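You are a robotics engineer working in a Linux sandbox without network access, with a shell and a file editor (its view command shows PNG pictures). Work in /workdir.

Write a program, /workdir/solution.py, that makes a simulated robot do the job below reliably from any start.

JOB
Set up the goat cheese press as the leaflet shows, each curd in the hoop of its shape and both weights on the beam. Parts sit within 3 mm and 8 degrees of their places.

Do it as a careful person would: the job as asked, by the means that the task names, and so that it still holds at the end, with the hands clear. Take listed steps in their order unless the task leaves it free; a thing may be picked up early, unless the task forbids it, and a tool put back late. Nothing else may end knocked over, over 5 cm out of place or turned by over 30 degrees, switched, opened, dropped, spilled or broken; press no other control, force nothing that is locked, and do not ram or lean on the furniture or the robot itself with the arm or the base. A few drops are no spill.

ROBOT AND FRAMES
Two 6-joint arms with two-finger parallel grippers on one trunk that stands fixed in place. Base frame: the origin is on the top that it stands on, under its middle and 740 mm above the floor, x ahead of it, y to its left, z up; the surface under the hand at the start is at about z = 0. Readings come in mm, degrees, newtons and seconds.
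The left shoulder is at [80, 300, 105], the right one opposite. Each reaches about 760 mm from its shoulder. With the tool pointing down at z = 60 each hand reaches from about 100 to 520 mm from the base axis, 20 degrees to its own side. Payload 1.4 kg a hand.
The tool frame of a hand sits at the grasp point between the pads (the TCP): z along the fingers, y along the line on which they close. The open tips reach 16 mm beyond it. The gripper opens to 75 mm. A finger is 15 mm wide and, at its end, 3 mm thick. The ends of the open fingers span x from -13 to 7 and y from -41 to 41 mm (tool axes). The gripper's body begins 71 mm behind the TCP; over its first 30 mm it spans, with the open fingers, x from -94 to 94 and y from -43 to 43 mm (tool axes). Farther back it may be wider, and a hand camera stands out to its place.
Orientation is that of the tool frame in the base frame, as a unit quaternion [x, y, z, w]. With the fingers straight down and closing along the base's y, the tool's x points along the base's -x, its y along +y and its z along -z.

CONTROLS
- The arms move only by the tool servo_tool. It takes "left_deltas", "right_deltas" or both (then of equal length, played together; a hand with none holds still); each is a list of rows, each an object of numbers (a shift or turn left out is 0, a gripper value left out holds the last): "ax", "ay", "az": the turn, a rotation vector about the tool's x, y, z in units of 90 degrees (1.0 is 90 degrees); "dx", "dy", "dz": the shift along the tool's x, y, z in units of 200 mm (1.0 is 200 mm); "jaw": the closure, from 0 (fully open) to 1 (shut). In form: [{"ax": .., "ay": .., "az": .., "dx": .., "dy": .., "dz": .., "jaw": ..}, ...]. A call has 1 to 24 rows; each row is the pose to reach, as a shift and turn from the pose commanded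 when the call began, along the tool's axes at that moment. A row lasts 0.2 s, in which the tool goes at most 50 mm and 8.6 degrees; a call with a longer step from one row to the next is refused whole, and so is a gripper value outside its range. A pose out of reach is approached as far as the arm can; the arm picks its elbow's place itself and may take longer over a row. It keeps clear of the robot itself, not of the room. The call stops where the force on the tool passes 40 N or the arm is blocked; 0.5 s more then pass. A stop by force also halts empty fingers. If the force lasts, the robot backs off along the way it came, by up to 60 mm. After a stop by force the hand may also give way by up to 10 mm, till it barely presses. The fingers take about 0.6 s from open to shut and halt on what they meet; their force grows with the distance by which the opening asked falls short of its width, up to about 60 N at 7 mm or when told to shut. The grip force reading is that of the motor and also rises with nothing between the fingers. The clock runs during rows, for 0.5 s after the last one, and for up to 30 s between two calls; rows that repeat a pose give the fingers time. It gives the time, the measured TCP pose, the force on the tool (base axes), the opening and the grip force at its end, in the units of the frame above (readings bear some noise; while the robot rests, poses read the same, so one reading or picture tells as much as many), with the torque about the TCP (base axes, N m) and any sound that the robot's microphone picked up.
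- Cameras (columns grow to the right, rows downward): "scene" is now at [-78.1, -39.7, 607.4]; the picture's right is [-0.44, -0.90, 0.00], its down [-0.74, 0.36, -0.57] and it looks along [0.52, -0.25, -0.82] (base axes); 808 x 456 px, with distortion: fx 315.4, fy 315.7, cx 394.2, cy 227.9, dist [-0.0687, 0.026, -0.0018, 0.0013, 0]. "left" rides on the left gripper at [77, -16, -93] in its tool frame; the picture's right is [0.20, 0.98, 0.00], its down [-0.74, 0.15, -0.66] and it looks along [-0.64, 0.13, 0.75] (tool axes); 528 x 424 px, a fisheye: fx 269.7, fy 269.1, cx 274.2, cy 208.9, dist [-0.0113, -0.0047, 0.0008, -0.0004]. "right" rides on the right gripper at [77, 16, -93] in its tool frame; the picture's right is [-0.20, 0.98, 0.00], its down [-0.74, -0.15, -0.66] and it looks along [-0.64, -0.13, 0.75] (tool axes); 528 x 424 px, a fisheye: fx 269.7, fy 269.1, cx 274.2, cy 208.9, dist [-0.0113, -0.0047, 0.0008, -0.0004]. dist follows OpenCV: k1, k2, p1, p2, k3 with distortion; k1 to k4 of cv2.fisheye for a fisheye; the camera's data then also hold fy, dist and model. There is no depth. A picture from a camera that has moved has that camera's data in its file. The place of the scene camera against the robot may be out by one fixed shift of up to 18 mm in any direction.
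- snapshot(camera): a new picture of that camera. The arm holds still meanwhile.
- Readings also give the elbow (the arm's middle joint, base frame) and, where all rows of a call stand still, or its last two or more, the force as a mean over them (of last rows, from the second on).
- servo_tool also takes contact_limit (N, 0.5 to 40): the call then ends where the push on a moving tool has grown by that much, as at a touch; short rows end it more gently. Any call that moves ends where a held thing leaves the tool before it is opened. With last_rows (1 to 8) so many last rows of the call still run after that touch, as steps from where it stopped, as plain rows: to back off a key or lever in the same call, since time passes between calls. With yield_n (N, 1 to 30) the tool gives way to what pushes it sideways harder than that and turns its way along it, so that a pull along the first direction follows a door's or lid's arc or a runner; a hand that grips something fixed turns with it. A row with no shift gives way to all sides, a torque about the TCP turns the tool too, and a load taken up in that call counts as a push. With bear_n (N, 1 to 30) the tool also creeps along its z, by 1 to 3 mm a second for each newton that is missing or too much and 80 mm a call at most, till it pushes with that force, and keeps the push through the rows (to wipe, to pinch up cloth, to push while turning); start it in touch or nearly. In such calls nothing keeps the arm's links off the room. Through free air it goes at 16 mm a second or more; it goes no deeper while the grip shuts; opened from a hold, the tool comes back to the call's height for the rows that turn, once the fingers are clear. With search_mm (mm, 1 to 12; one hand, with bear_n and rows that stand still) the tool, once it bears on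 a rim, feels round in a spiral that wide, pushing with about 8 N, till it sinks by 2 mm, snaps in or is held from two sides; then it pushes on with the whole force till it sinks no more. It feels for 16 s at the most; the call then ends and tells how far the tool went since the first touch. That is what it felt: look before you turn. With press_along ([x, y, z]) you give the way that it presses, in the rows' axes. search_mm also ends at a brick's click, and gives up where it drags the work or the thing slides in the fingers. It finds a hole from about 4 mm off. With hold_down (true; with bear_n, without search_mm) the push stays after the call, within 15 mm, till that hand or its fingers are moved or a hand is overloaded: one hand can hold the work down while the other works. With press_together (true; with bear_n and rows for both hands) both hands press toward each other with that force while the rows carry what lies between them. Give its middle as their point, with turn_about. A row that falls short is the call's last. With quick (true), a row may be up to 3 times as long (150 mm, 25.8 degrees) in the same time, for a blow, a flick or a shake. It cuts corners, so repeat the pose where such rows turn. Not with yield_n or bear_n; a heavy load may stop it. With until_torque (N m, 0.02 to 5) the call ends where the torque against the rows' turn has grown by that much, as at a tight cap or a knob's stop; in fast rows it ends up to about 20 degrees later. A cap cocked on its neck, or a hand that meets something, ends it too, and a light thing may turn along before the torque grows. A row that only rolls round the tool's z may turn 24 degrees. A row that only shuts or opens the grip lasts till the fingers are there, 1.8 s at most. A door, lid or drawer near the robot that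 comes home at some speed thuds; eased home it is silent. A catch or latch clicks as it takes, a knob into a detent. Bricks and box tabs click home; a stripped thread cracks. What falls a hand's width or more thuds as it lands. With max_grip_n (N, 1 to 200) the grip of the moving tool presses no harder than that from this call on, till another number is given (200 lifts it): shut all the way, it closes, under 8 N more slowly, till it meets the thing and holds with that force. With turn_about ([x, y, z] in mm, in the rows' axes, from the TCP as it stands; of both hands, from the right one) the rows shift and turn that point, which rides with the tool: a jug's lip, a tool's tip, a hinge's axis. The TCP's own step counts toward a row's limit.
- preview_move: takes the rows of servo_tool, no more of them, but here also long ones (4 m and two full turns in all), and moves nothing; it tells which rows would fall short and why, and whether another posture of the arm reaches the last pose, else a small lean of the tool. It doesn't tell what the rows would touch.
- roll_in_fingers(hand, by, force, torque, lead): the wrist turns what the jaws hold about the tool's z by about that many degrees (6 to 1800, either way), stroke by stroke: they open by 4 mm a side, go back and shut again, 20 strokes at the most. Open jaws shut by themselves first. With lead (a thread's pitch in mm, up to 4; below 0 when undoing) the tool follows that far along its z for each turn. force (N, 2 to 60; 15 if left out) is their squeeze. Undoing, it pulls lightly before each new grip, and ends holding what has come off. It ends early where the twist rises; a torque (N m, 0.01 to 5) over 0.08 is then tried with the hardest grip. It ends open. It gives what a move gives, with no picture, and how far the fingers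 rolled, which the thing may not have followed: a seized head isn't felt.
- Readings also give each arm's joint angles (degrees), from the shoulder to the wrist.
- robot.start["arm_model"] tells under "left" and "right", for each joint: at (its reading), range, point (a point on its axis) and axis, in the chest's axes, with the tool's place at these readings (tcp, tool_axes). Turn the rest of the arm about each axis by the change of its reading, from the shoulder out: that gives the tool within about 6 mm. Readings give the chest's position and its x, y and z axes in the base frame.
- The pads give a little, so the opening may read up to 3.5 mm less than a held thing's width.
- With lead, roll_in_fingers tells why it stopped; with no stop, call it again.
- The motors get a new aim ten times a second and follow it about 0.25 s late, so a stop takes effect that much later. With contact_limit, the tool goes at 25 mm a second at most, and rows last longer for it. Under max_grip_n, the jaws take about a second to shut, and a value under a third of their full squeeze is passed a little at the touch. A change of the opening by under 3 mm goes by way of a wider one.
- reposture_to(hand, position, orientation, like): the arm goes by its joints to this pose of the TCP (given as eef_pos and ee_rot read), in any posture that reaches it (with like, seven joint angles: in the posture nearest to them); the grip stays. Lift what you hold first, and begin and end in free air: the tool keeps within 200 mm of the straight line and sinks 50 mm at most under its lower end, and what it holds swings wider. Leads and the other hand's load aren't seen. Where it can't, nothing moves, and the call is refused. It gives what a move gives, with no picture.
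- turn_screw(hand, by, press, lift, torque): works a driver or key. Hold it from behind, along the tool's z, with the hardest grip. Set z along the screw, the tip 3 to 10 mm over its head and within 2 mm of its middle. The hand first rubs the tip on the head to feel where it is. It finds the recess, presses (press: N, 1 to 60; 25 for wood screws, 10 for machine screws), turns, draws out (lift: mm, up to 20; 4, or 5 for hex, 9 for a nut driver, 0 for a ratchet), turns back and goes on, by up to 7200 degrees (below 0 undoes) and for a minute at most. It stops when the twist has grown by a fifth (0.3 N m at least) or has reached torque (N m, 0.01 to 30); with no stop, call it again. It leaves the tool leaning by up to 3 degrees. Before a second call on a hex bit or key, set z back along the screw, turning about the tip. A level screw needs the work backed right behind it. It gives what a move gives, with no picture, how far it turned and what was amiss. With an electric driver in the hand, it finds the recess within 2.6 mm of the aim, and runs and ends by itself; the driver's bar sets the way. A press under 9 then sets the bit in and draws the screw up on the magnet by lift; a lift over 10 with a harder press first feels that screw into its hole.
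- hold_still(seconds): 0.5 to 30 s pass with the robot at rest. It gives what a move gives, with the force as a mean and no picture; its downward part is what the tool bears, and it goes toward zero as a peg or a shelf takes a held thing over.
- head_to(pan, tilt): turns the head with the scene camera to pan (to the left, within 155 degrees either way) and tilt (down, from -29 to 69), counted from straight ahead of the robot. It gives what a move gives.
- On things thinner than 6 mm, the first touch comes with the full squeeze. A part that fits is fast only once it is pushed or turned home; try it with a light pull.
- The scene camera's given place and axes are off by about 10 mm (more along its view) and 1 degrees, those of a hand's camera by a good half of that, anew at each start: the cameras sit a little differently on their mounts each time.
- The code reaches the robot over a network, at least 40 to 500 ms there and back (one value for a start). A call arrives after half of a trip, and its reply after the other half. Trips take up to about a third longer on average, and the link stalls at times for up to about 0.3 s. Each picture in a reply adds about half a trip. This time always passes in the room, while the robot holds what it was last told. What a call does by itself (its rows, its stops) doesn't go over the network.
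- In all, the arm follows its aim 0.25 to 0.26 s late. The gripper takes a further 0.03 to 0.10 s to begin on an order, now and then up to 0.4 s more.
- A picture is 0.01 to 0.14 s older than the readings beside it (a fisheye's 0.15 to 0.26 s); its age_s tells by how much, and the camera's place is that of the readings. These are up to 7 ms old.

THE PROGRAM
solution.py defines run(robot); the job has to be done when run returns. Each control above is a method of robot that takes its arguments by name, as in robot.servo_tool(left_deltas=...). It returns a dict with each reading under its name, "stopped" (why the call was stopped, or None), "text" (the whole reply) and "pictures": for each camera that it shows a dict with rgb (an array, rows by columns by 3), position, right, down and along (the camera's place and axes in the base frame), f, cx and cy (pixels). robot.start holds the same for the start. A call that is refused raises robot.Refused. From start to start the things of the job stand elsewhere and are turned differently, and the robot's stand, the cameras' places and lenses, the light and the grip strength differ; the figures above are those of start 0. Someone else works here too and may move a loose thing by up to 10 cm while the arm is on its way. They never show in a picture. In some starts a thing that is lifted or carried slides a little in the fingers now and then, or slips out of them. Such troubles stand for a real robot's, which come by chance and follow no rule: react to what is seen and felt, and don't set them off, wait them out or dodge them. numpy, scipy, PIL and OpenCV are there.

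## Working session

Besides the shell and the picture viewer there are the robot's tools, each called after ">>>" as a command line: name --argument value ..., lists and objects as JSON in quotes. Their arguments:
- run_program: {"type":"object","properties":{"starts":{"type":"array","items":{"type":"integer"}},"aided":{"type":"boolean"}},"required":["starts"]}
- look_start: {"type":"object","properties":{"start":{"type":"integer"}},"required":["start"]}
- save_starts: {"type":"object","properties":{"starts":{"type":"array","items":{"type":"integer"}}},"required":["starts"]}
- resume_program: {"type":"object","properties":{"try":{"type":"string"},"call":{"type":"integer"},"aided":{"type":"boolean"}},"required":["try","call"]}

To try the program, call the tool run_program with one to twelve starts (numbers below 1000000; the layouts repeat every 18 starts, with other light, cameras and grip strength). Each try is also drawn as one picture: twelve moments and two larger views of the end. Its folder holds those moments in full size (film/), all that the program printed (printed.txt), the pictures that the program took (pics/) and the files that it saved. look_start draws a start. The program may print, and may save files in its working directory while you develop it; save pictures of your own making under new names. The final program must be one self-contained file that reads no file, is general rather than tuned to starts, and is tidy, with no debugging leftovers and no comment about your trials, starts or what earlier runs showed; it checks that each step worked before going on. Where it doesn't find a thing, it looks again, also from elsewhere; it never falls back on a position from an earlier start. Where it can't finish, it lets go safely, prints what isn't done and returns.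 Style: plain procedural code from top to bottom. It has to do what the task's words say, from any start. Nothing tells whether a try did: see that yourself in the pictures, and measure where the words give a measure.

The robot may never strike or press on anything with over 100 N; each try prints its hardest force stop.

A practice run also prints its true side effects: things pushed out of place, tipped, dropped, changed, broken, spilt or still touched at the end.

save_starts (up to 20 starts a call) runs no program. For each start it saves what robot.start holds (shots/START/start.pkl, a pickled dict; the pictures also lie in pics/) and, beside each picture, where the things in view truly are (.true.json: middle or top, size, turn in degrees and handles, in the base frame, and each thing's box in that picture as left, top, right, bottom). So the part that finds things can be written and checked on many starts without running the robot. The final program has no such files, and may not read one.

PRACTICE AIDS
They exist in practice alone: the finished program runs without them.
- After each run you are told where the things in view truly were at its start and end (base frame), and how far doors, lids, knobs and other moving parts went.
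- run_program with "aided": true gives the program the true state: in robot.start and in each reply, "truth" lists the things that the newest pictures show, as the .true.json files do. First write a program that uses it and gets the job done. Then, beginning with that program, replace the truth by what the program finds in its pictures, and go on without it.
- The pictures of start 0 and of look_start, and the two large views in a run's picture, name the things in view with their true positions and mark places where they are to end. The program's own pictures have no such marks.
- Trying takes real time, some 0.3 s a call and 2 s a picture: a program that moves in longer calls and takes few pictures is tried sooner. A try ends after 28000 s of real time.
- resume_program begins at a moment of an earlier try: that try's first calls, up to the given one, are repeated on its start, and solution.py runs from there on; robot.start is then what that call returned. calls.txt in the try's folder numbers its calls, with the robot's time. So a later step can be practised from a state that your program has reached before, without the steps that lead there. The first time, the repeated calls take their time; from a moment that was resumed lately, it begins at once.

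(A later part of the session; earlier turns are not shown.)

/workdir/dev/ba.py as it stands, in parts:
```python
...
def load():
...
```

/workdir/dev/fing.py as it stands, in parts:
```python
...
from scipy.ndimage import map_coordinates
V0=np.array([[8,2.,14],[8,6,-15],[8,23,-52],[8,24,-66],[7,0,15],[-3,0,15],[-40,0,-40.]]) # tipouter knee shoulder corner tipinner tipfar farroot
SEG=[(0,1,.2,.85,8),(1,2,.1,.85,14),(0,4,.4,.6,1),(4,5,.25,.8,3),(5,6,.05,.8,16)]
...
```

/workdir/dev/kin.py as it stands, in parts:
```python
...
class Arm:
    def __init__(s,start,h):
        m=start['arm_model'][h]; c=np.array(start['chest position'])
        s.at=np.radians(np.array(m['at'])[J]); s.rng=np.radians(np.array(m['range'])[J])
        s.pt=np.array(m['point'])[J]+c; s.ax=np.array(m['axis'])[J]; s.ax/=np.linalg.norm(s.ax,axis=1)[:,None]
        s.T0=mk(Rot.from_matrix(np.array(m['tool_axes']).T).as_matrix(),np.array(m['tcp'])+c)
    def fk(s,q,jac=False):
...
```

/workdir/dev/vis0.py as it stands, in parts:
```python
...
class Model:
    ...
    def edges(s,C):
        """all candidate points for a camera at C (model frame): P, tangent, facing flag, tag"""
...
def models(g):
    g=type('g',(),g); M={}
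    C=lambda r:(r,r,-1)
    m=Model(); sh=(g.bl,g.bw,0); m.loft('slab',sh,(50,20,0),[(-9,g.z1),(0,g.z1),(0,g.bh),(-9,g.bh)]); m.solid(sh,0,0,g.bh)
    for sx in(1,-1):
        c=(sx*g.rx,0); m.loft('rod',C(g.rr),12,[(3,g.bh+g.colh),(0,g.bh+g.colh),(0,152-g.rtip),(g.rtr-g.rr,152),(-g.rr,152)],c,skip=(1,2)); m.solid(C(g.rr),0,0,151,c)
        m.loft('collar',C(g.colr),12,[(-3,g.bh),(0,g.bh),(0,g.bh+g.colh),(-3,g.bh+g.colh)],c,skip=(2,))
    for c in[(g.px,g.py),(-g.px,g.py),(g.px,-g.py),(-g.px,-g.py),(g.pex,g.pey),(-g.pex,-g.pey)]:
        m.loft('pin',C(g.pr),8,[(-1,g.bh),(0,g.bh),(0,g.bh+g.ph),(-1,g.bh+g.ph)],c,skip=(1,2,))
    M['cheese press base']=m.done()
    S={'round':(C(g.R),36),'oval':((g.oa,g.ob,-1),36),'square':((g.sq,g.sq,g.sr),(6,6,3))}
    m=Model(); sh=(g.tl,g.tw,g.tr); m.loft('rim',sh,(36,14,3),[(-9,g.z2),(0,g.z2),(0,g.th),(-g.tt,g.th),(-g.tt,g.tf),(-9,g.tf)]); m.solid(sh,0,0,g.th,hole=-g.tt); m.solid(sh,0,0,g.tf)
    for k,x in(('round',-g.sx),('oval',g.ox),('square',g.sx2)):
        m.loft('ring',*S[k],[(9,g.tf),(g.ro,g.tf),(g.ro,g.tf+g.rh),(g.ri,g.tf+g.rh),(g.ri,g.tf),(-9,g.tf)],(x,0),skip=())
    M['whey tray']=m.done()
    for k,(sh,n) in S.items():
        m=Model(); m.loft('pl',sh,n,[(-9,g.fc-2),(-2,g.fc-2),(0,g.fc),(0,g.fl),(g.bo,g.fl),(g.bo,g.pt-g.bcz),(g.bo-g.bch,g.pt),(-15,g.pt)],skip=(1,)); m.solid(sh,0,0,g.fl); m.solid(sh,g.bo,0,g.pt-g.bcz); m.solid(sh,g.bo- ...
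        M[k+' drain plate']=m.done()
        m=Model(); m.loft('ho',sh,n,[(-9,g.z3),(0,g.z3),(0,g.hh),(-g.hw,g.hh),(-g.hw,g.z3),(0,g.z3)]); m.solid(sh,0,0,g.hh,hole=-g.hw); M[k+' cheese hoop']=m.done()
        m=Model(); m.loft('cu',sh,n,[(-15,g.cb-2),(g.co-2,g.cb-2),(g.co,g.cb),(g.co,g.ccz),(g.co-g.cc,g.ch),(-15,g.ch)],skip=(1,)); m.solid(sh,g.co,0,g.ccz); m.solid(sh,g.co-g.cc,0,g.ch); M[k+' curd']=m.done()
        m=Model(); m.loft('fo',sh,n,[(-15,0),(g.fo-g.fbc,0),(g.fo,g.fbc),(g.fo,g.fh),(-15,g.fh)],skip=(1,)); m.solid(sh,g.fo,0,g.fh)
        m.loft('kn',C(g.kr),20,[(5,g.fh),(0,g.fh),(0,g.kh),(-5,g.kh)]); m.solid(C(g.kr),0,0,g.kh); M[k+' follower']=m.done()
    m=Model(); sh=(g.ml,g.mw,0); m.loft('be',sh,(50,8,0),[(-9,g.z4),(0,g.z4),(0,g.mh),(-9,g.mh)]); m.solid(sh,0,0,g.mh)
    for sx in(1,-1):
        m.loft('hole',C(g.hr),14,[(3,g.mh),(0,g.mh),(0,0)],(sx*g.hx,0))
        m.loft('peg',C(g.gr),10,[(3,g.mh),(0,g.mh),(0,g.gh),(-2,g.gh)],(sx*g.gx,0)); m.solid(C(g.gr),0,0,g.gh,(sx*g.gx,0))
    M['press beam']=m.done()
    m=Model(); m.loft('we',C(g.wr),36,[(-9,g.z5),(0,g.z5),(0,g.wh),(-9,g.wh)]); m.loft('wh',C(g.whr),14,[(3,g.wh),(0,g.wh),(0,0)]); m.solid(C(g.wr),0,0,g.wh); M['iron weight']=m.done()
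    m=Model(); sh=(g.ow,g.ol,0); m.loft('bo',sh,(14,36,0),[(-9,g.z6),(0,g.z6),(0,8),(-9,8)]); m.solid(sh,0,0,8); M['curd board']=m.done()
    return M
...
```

```bash
cd /workdir/dev; cat > p1_geom.py <<'E'
"""Sets up the goat cheese press with the right arm.

The hand's readings are off by millimetres and degrees, so every picture of the hand camera is
matched against edge models of the parts. One Kalman filter holds the arm's calibration, the
poses of the parts and the pose of the part in the fingers. Lengths are in mm, angles in radians.
"""
import cv2
import numpy as np
from scipy.spatial import ConvexHull
from scipy.spatial.transform import Rotation

DEG = np.pi / 180
UP = np.array([0.0, 0.0, 1.0])
TOOL_DOWN = np.diag([-1.0, 1.0, -1.0])


# ---------------------------------------------------------------- poses

def turn(vector):
    return Rotation.from_rotvec(vector).as_matrix()


def turn_of(matrix):
    return Rotation.from_matrix(matrix).as_rotvec()


def pose(rotation, position):
    rotation, position = np.asarray(rotation, float), np.asarray(position, float)
    out = np.zeros(np.broadcast_shapes(rotation.shape[:-2], position.shape[:-1]) + (4, 4))
    out[..., :3, :3], out[..., :3, 3], out[..., 3, 3] = rotation, position, 1
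    return out


def upright(x, y, z, yaw=0.0):
    return pose(turn(UP * yaw), [x, y, z])


def inverse(T):
    back = np.swapaxes(T[..., :3, :3], -1, -2)
    return pose(back, -(back @ T[..., :3, 3:])[..., 0])


def carry(T, points):
    return points @ np.swapaxes(T[..., :3, :3], -1, -2) + T[..., None, :3, 3]


def nudge(step):
    """The pose of a six-vector (shift, turn)."""
    return pose(turn(step[..., 3:]), step[..., :3])


def step_of(T):
    return np.concatenate([T[..., :3, 3], turn_of(T[..., :3, :3])], -1)


def raised(T, height):
    return pose(T[:3, :3], T[:3, 3] + UP * height)


def yaw_of(T):
    return np.arctan2(T[1, 0] - T[0, 1], T[0, 0] + T[1, 1])


def tilt_of(T):
    return np.arccos(np.clip(T[2, 2], -1, 1))


def wrap(angle, period=2 * np.pi):
    return (angle + period / 2) % period - period / 2


def unit(vectors):
    return vectors / (np.linalg.norm(vectors, axis=-1, keepdims=True) + 1e-12)


def spread(shift, angle):
    """Six standard deviations from three in mm and three in degrees."""
    return np.concatenate([np.broadcast_to(shift, 3), np.broadcast_to(angle, 3) * DEG])


# ---------------------------------------------------------------- models of the parts

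# Outlines are (half length, half width, corner radius); a radius of None is an ellipse.
SHAPES = {'round': (28.55, 28.55, None), 'oval': (35.1, 22.6, None), 'square': (26.15, 26.15, 10.5)}
SYMMETRY = {'round': 0.0, 'oval': np.pi, 'square': np.pi / 2}
RING_PLACES = {'round': -78.0, 'oval': 1.1, 'square': 78.0}
SLAB_TOP, ROD_TOP, ROD_PLACE, PEG_PLACE = 22.0, 152.0, 140.0, 45.0
TRAY_FLOOR, BOARD_TOP = 4.0, 8.0

# Colours of top faces, as multiples of the table's colour.
WHITE, STEEL, CREAM = (2.3, 2.2, 2.1), (1.45, 1.4, 1.35), (2.3, 2.05, 1.6)
BLUE, WOOD, BROWN, BLACK = (0.75, 1.1, 1.75), (2.0, 1.45, 0.9), (1.2, 0.78, 0.58), (0.5, 0.48, 0.49)


def circle(radius):
    return (radius, radius, None)


def outline(shape, offset, counts):
    """Points and outward normals round a shape that has grown by offset."""
    a, b, r = shape
    if r is None:
        t = (np.arange(counts[0]) + 0.5) * 2 * np.pi / counts[0]
        a, b = a + offset, b + offset
        return np.c_[a * np.cos(t), b * np.sin(t)], unit(np.c_[b * np.cos(t), a * np.sin(t)])
    r = max(r + offset, 0) if r else 0
    half = np.array([a, b]) + offset
    points, normals = [], []
    for side, corner in enumerate([(1, 1), (-1, 1), (-1, -1), (1, -1)]):
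        out = np.array([np.cos(side * np.pi / 2), np.sin(side * np.pi / 2)])
        n = counts[1 - side % 2]
        along = ((np.arange(n) + 0.5) / n * 2 - 1) * (half[1 - side % 2] - r)
        points.append(out * half[side % 2] + np.outer(along, [-out[1], out[0]]))
        normals.append(np.tile(out, (n, 1)))
        if r:
            t = (side + (np.arange(counts[2]) + 0.5) / counts[2]) * np.pi / 2
            arc = np.c_[np.cos(t), np.sin(t)]
            points.append((half - r) * corner + r * arc)
            normals.append(arc)
    return np.vstack(points), np.vstack(normals)


def new_model(symmetry, mass, colour):
    return dict(rings=[], walls=[], solids=[], skin=[], symmetry=symmetry, mass=mass, colour=colour)


def add_edges(model, shape, counts, profile, centre=(0, 0), colour=None, skip=()):
    """Adds the edges of a profile of (offset, height) swept round a shape.

    The profile runs up the outside and then inward; its two ends only give directions."""
    colour = colour or model['colour']
    profile = np.array(profile, float)
    faces = unit(np.diff(profile, axis=0))[:, ::-1] * [1, -1]
    for i in range(1, len(profile) - 1):
        offset, z = profile[i]
        if faces[i, 0] > 0.99 and profile[i + 1, 1] - z > 5 and shape[2] != 0:
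            points, normals = outline(shape, offset, (72,) if shape[2] is None else (1, 1, 16))
            count = int(np.clip((profile[i + 1, 1] - z) // 5, 2, 14))
            heights = np.linspace(z, profile[i + 1, 1], count + 2)[1:-1]
            model['walls'].append((points + centre, normals, heights, colour))
        if i not in skip:
            points, normals = outline(shape, offset, counts)
            one = np.ones((len(points), 1))
            model['rings'].append(np.hstack([
                points + centre, z * one, normals[:, ::-1] * [-1, 1], 0 * one,
                normals * faces[i - 1, 0], faces[i - 1, 1] * one,
                normals * faces[i, 0], faces[i, 1] * one, one * colour]))


def add_solid(model, shape, offset, foot, top, centre=(0, 0), hole=None, colour=None):
    """Adds a prism, a little inside the true surface, that hides things and is in the hand's way."""
    def planes(grown):
        points, normals = outline(shape, grown, (24,) if shape[2] is None else (1, 1, 3))
        return np.c_[normals, 0 * normals[:, 0], -((points + centre) * normals).sum(1)]
    model['solids'].append(dict(
        planes=np.vstack([planes(offset - 0.5), [0, 0, -1, foot + 0.3], [0, 0, 1, 0.3 - top]]),
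        hole=None if hole is None else planes(hole + 0.5), colour=colour or model['colour']))
    counts = (16,) if shape[2] is None else (int(shape[0] // 5) + 1, int(shape[1] // 5) + 1, 1)
    points = outline(shape, offset, counts)[0] + centre
    model['skin'] += [np.c_[points, np.full(len(points), z)] for z in (foot, top)]


def finish(model, top_face, shade):
    """top_face is (shape, offset, height): the face by which the part is first found."""
    model['rings'], model['skin'] = np.vstack(model['rings']), np.vstack(model['skin'])
    model['height'] = model['skin'][:, 2].max()
    model['radius'] = np.hypot(*model['skin'][:, :2].T).max() + 2
    model['top_face'], model['shade'] = top_face, shade
    return model


def build_models():
    models = {}

    m, slab = new_model(np.pi, 2.2, WHITE), (157.8, 59.8, 0)
    add_edges(m, slab, (44, 18), [(-9, 1.5), (0, 1.5), (0, 21.8), (-9, 21.8)])
    add_solid(m, slab, 0, 1.5, 21.8)
    for at in [(ROD_PLACE, 0), (-ROD_PLACE, 0)]:
        add_edges(m, circle(5), (10,), [(3, 25), (0, 25), (0, 148), (-1.9, ROD_TOP), (-5, ROD_TOP)],
                  at, STEEL, skip=(1, 2))
        add_edges(m, circle(8.7), (12,), [(-3, 22), (0, 22), (0, 25), (-3, 25)], at, STEEL, skip=(2,))
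        add_solid(m, circle(5), 0, 22, ROD_TOP - 1, at, colour=STEEL)
    for at in [(90, 54.4), (-90, 54.4), (90, -54.4), (-90, -54.4), (124.7, 25), (-124.7, -25)]:
        add_edges(m, circle(2.9), (8,), [(-1, 22), (0, 22), (0, 28), (-1, 28)], at, STEEL, skip=(1, 2))
    models['base'] = finish(m, (slab, 0, 22), 'white')

    m, rim = new_model(np.pi, 0.2, WHITE), (121.0, 50.3, 13.2)
    add_edges(m, rim, (32, 12, 3), [(-9, 1.5), (0, 1.5), (0, 15), (-4, 15), (-4, 4.4), (-9, 4.4)])
    add_solid(m, rim, 0, 1.5, 15, hole=-4)
    add_solid(m, rim, 0, 1.5, TRAY_FLOOR)
    models['tray'] = finish(m, (rim, 0, 15), 'white')

    m, bar = new_model(np.pi, 0.17, WOOD), (158.0, 24.0, 0)
    add_edges(m, bar, (50, 8), [(-9, 1.2), (0, 1.2), (0, 16), (-9, 16)])
    add_solid(m, bar, 0, 1.2, 16)
    for side in (1, -1):
        add_edges(m, circle(5.6), (14,), [(3, 16), (0, 16), (0, 0)], (side * ROD_PLACE, 0))
        add_edges(m, circle(4.2), (10,), [(3, 16), (0, 16), (0, 37), (-2, 37)], (side * PEG_PLACE, 0), STEEL,
                  skip=(2,))
        add_solid(m, circle(4.2), 0, 16, 40, (side * PEG_PLACE, 0), colour=STEEL)
    models['beam'] = finish(m, (bar, 0, 16), 'wood')

    m, plank = new_model(np.pi, 0.1, BROWN), (124.4, 42.0, 0)
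    add_edges(m, plank, (30, 12), [(-9, 1.5), (0, 1.5), (0, BOARD_TOP), (-9, BOARD_TOP)])
    add_solid(m, plank, 0, 1.5, BOARD_TOP)
    models['board'] = finish(m, (plank, 0, BOARD_TOP), 'brown')

    m = new_model(0.0, 0.5, BLACK)
    add_edges(m, circle(27.35), (40,), [(-9, 1.3), (0, 1.3), (0, 29.8), (-9, 29.8)])
    add_edges(m, circle(7.2), (14,), [(3, 29.8), (0, 29.8), (0, 0)])
    add_solid(m, circle(27.35), 0, 1.3, 29.8)
    models['first weight'] = models['second weight'] = finish(m, (circle(27.35), 0, 25), 'black')

    for name, shape in SHAPES.items():
        counts = (40,) if shape[2] is None else (7, 7, 3)
        m = new_model(SYMMETRY[name], 0.04, BLUE)
        add_edges(m, shape, counts, [(-9, 1.4), (0, 1.4), (0, 7.2), (-4, 7.2), (-4, 13.6), (-5.2, 15), (-15, 15)])
        add_solid(m, shape, 0, 1.4, 7.2)
        add_solid(m, shape, -4, 7, 13.6)
        models[name + ' plate'] = finish(m, (shape, 0, 9), 'blue')

        m = new_model(SYMMETRY[name], 0.03, WHITE)
        add_edges(m, shape, counts, [(-9, 0.7), (0, 0.7), (0, 50), (-2.4, 50), (-2.4, 0.7), (0, 0.7)], skip=(4,))
        add_solid(m, shape, 0, 0.7, 50, hole=-2.4)
        models[name + ' hoop'] = finish(m, (shape, -1.2, 50), 'rim')

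        m = new_model(SYMMETRY[name], 0.06, CREAM)
        add_edges(m, shape, counts, [(-15, 3.3), (-4.3, 3.3), (-4.3, 26.9), (-6.8, 30), (-15, 30)])
        add_solid(m, shape, -4.3, 3.3, 26.9)
        add_solid(m, shape, -6.8, 0, 30)
        models[name + ' curd'] = finish(m, (shape, -4.3, 28), 'cream')

        m = new_model(SYMMETRY[name], 0.03, WOOD)
        add_edges(m, shape, counts, [(-15, 3), (-3.9, 3), (-3.9, 12.3), (-15, 12.3)])
        add_edges(m, circle(10.9), (20,), [(5, 12.3), (0, 12.3), (0, 40), (-5, 40)])
        add_solid(m, shape, -3.9, 3, 12.3)
        add_solid(m, circle(10.9), 0, 12, 40)
        models[name + ' follower'] = finish(m, (shape, -3.9, 12), 'wood')
    return models


MODELS = build_models()
NAMES = list(MODELS)

# The finger on the tool's +y side, with y counted from its pad: two convex pieces.
FINGER_PIECES = [
    np.array([(7, 0, 16.5), (7, 3, 16), (-5, 0, 16), (-5, 3, 15), (7, 7.5, -11), (7, 0, -11),
              (-30, 0, -11), (-30, 4, -11)], float),
    np.array([(7, 7.5, -11), (7, 0, -11), (-30, 0, -11), (-30, 4, -11), (7, 25.5, -52), (7, 26, -66),
              (7, 0, -66), (-62, 0, -48), (-62, 20, -60), (-62, 0, -66)], float)]
FINGER_PLANES = [ConvexHull(piece).equations for piece in FINGER_PIECES]
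# Stretches of its outline that the hand camera sees, as (from, to, number of points).
FINGER_EDGES = [((6.9, 3.8, 10.4), (7.1, 6.8, -7.3), 8), ((7.1, 9.2, -15.5), (7.1, 22.2, -46.5), 14),
                ((6.9, 1.7, 16.4), (6.9, 1.7, 16.4), 1), ((4.0, 0.3, 16.4), (-2.5, -0.1, 15.4), 3),
                ((-6.5, -0.1, 13.1), (-32.6, 1.2, -15.4), 16)]


def gripper_model(opening):
    """The fingers and their rail as solids, a little too large, for hiding edges."""
    solids = []
    for side in (1, -1):
        for planes in FINGER_PLANES:
            planes = planes * [1, side, 1, 1]
            planes[:, 3] -= planes[:, 1] * side * opening / 2 + 1.2
            solids.append(dict(planes=planes, hole=None, colour=BLACK))
    rail = [(1, 0, 0, -12), (-1, 0, 0, -94), (0, 1, 0, -70), (0, -1, 0, -70), (0, 0, 1, 60), (0, 0, -1, -200)]
    solids.append(dict(planes=np.array(rail, float), hole=None, colour=BLACK))
    return dict(solids=solids, radius=400, height=0)


def gripper_balls(opening):
    """Balls (x, y, z, radius) in the tool frame that stand for the hand when ways are planned."""
    finger = [(5, 1.5, 14.5, 1.8), (-3, 1.5, 14, 1.8), (5, 2, 7, 2.3), (-10, 2, 6, 2.3), (4, 3, -1, 3),
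              (-17, 2, -2, 3), (3, 4, -10, 4), (-11, 3, -10, 4), (-25, 3, -11, 4), (1, 7, -21, 6),
              (-15, 5, -21, 6), (-33, 4, -22, 6), (0, 11, -32, 7), (-14, 9, -32, 7), (-28, 7, -32, 7),
              (-42, 6, -33, 7), (0, 15, -42, 7), (-14, 13, -43, 8), (-30, 10, -44, 9), (-49, 9, -44, 9),
              (0, 18.5, -52, 7), (0, 19, -62, 7), (-14, 17, -58, 9), (-30, 16, -60, 10), (-50, 15, -60, 11),
              (-5, 17, -74, 10), (-25, 17, -76, 10), (-50, 17, -76, 10), (-75, 17, -76, 11)]
    finger = np.array(finger, float) + [0, opening / 2, 0, 0]
    body = [(x, y, -86, 16) for x in (-80, -57, -33, -9) for y in (-32, -11, 11, 32)]
    motor = [(-44.5, 0, z, 33) for z in (-110, -135, -160)] + [(-95, 0, -166, 32)]
    camera = [(82, 17, -98, 19), (60, 13, -106, 11), (40, 10, -113, 10), (20, 7, -120, 10), (0, 4, -127, 10)]
    return np.vstack([finger, finger * [1, -1, 1, 1], body, motor, camera])


# ---------------------------------------------------------------- the arm

CAL_SIZE = 22
# Joint offsets, sag of joints 2 to 5 per N m, the shift and turn of the foot and those of the hand.
CAL_MEAN = np.r_[np.zeros(6), np.array([0.05, 0.45, 0.45, 1.0]) * DEG, np.zeros(12)]
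CAL_SPREAD = np.r_[np.array([2, 1, 1, 3, 2.5, 3, 0.15, 0.15, 0.3, 1]) * DEG,
                   spread(15, 0.6), spread(0.7, 0.4)]


def read_arm(start):
    """The sizes and ranges of the right arm."""
    given = start['arm_model']['right']
    points = np.array(given['point']) + start['chest position']
    at, axes = np.radians(given['at']), np.array(given['tool_axes'])
    out = np.array([np.cos(at[0]), np.sin(at[0]), 0])
    fore = points[4] - points[3]
    tcp = np.array(given['tcp']) + start['chest position']
    tool = np.array([(tcp - points[6]) @ axes[0], 0, (tcp - points[5]) @ axes[2]])
    return dict(foot=points[0] * [1, 1, 0], shoulder=((points[1] - points[0]) @ out, points[1, 2]),
                upper=np.linalg.norm(points[3] - points[1]), fore=np.linalg.norm(fore),
                crook=np.arctan2(fore @ out, fore[2]) - at[1] - at[3], tool=tool,
                link=np.linalg.norm(tcp - tool @ axes - points[4]),
                ranges=np.radians(given['range'])[[0, 1, 3, 4, 5, 6]])


def forward(arm, q):
    """Tool poses of joint angles, with the places of shoulder, elbow, wrist joint and wrist."""
    q1, q2, q3, q4, q5, q6 = q.T
    out = np.stack([np.cos(q1), np.sin(q1), 0 * q1], -1)
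    across = np.cross(UP, out)

    def pointing(pitch):
        return out * np.sin(pitch)[..., None] + UP * np.cos(pitch)[..., None]
    shoulder = arm['foot'] + out * arm['shoulder'][0] + UP * arm['shoulder'][1]
    elbow = shoulder + arm['upper'] * pointing(q2)
    joint = elbow + arm['fore'] * pointing(q2 + q3 + arm['crook'])
    link = pointing(q2 + q3 + q4)
    wrist = joint + arm['link'] * link
    z = link * np.sin(q5)[..., None] + across * np.cos(q5)[..., None]
    x0 = np.cross(across, link)
    x = x0 * np.cos(q6)[..., None] + np.cross(z, x0) * np.sin(q6)[..., None]
    axes = np.stack([x, np.cross(z, x), z], -1)
    return pose(axes, wrist + axes @ arm['tool']), np.stack([shoulder, elbow, joint, wrist], -2)


def joints_for(arm, T):
    """Joint angles of tool poses, and how far they keep from their ends (below 0: out of reach)."""
    x, z = T[..., :3, 0], T[..., :3, 2]
    wrist = T[..., :3, 3] - T[..., :3, :3] @ arm['tool'] - arm['foot']
    q1 = np.arctan2(wrist[..., 1], wrist[..., 0])
    out = np.stack([np.cos(q1), np.sin(q1), 0 * q1], -1)
    across = np.cross(UP, out)
    q5 = np.arccos(np.clip((z * across).sum(-1), -1, 1))
    pitch = np.arctan2((z * out).sum(-1), z[..., 2]) % (2 * np.pi)
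    x0 = out * np.cos(pitch)[..., None] - UP * np.sin(pitch)[..., None]
    q6 = np.arctan2((x * np.cross(z, x0)).sum(-1), (x * x0).sum(-1))
    r = (wrist * out).sum(-1) - arm['link'] * np.sin(pitch) - arm['shoulder'][0]
    h = wrist[..., 2] - arm['link'] * np.cos(pitch) - arm['shoulder'][1]
    a, b = arm['upper'], arm['fore']
    bend = np.arccos(np.clip((r * r + h * h - a * a - b * b) / (2 * a * b), -1, 1))
    q2 = np.arctan2(r, h) - np.arctan2(b * np.sin(bend), a + b * np.cos(bend))
    q3 = bend - arm['crook']
    q = np.stack([q1, q2, q3, pitch - q2 - q3, q5, q6], -1)
    room = np.minimum(q - arm['ranges'][:, 0], arm['ranges'][:, 1] - q).min(-1)
    return q, np.minimum(room, (bend - 12 * DEG) / 2)


def joint_errors(W, q, cal):
    """What the joints truly stand at, less their readings: fixed offsets and sag under weight."""
    T, places = forward(W['arm'], q)
    shoulder, elbow, joint, wrist = np.moveaxis(places, -2, 0)
    tcp = T[..., :3, 3]
    weights = [((shoulder + elbow) / 2, 1.2), ((elbow + joint) / 2, 1.0), (joint, 0.5),
               ((wrist + tcp) / 2, 0.9), (tcp, W['load'])]
    across = np.stack([-np.sin(q[..., 0]), np.cos(q[..., 0]), 0 * q[..., 0]], -1)
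    swing = np.cross(across, unit(wrist - joint))
    errors = cal[..., :6] + 0 * q
    for i, (at, axis, first) in enumerate([(shoulder, across, 0), (elbow, across, 1), (joint, across, 3),
                                           (wrist, swing, 3)]):
        torque = sum((np.cross(c - at, -UP) * axis).sum(-1) * mass for c, mass in weights[first:]) * 9.81e-3
        errors[..., 1 + i] += cal[..., 6 + i] * torque
    return errors


def calibrated(W, reading, cal):
    """The true tool pose that belongs to a read one."""
    q = joints_for(W['arm'], reading)[0]
    return nudge(cal[..., 10:16]) @ forward(W['arm'], q + joint_errors(W, q, cal))[0] @ nudge(cal[..., 16:22])


def calibration_slopes(W, reading, mount):
    """How a frame on the hand moves with each figure of the calibration."""
    steps = np.diag(CAL_SPREAD * 1e-3)
    here = calibrated(W, reading, W['cal']) @ mount
    return (step_of(inverse(here) @ calibrated(W, reading, W['cal'] + steps) @ mount) / steps.sum(1)[:, None]).T


def joints_to_read(W, T):
    """The joint readings at which the tool truly has the pose T, and their room."""
    cal = W['cal']
    true, room = joints_for(W['arm'], inverse(nudge(cal[10:16])) @ T @ inverse(nudge(cal[16:22]) @ nudge(W['play'])))
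    q = true - joint_errors(W, true - cal[:6], cal)
    ranges = W['arm']['ranges']
    bend = np.minimum(q[..., 2], true[..., 2]) + W['arm']['crook']
    return q, np.minimum(np.minimum(q - ranges[:, 0], ranges[:, 1] - q).min(-1), (bend - 12 * DEG) / 2)


def tool_pose(W):
    return calibrated(W, W['reading'], W['cal']) @ nudge(W['play'])


def part_pose(W, name):
    """The pose of a part in the room; that of a held part is kept in the tool frame."""
    return tool_pose(W) @ W['poses'][name] if name == W['held'] else W['poses'][name]
E
python3 -c "
from p1_geom import *
import pickle
np.set_printoptions(precision=3,suppress=True,linewidth=200)
for i in (0,1,2):
    s=pickle.load(open(f'../shots/{i}/start.pkl','rb')); a=read_arm(s); print({k:v for k,v in a.items() if k!='ranges'})
for e in pickle.load(open('../runs/005_start2/log.pkl','rb'))[5:10]:
    r=e['read']; T=pose(Rotation.from_quat(r['right_ee_rot']).as_matrix(),r['right_eef_pos']); q,m=joints_for(a,T)
    print(np.degrees(q),r['right_joint angles'],np.abs(forward(a,q)[0]-T).max())
"
```

```text
{'foot': array([  60. , -300.2,    0. ]), 'shoulder': (np.float64(20.000232182190565), np.float64(104.7)), 'upper': np.float64(264.01443142373864), 'fore': np.float64(252.31827123694393), 'crook': np.float64(-0.24023304154560332), 'tool': array([ 44.013,   0.   , 166.285]), 'link': np.float64(74.01195025817691)}
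{'foot': array([  60., -300.,    0.]), 'shoulder': (np.float64(19.962459362393062), np.float64(104.9)), 'upper': np.float64(264.0566795216512), 'fore': np.float64(252.2078904396133), 'crook': np.float64(-0.24040629026552907), 'tool': array([ 43.962,   0.   , 166.337]), 'link': np.float64(74.04210579075449)}
{'foot': array([  59.8, -300. ,    0. ]), 'shoulder': (np.float64(19.962438929676814), np.float64(105.1)), 'upper': np.float64(264.0566795216512), 'fore': np.float64(252.1786866489712), 'crook': np.float64(-0.24001226788533536), 'tool': array([ 43.988,   0.   , 166.246]), 'link': np.float64(74.02635217076897)}
[-25.855 -18.411 100.38   48.218  93.184   2.456] [-26.0, -18.5, 0.0, 100.4, 48.2, 93.0, 2.4] 1.1368683772161603e-13
[24.949 -9.529 98.121 67.353 84.887 56.672] [25.0, -9.7, 0.0, 98.2, 67.4, 84.9, 56.7] 1.1102230246251565e-16
[-46.491  -6.362  91.161  78.825  81.057  22.5  ] [-46.5, -6.3, 0.0, 91.1, 78.9, 81.1, 22.5] 5.684341886080802e-14
[  2.605 -17.499 100.136  76.297  85.643 -34.339] [2.6, -17.5, 0.0, 100.1, 76.3, 85.6, -34.4] 1.1368683772161603e-13
[-66.002   0.635  89.042  70.171  80.579  51.987] [-66.0, 0.7, 0.0, 88.9, 70.3, 80.5, 51.9] 8.526512829121202e-14
```

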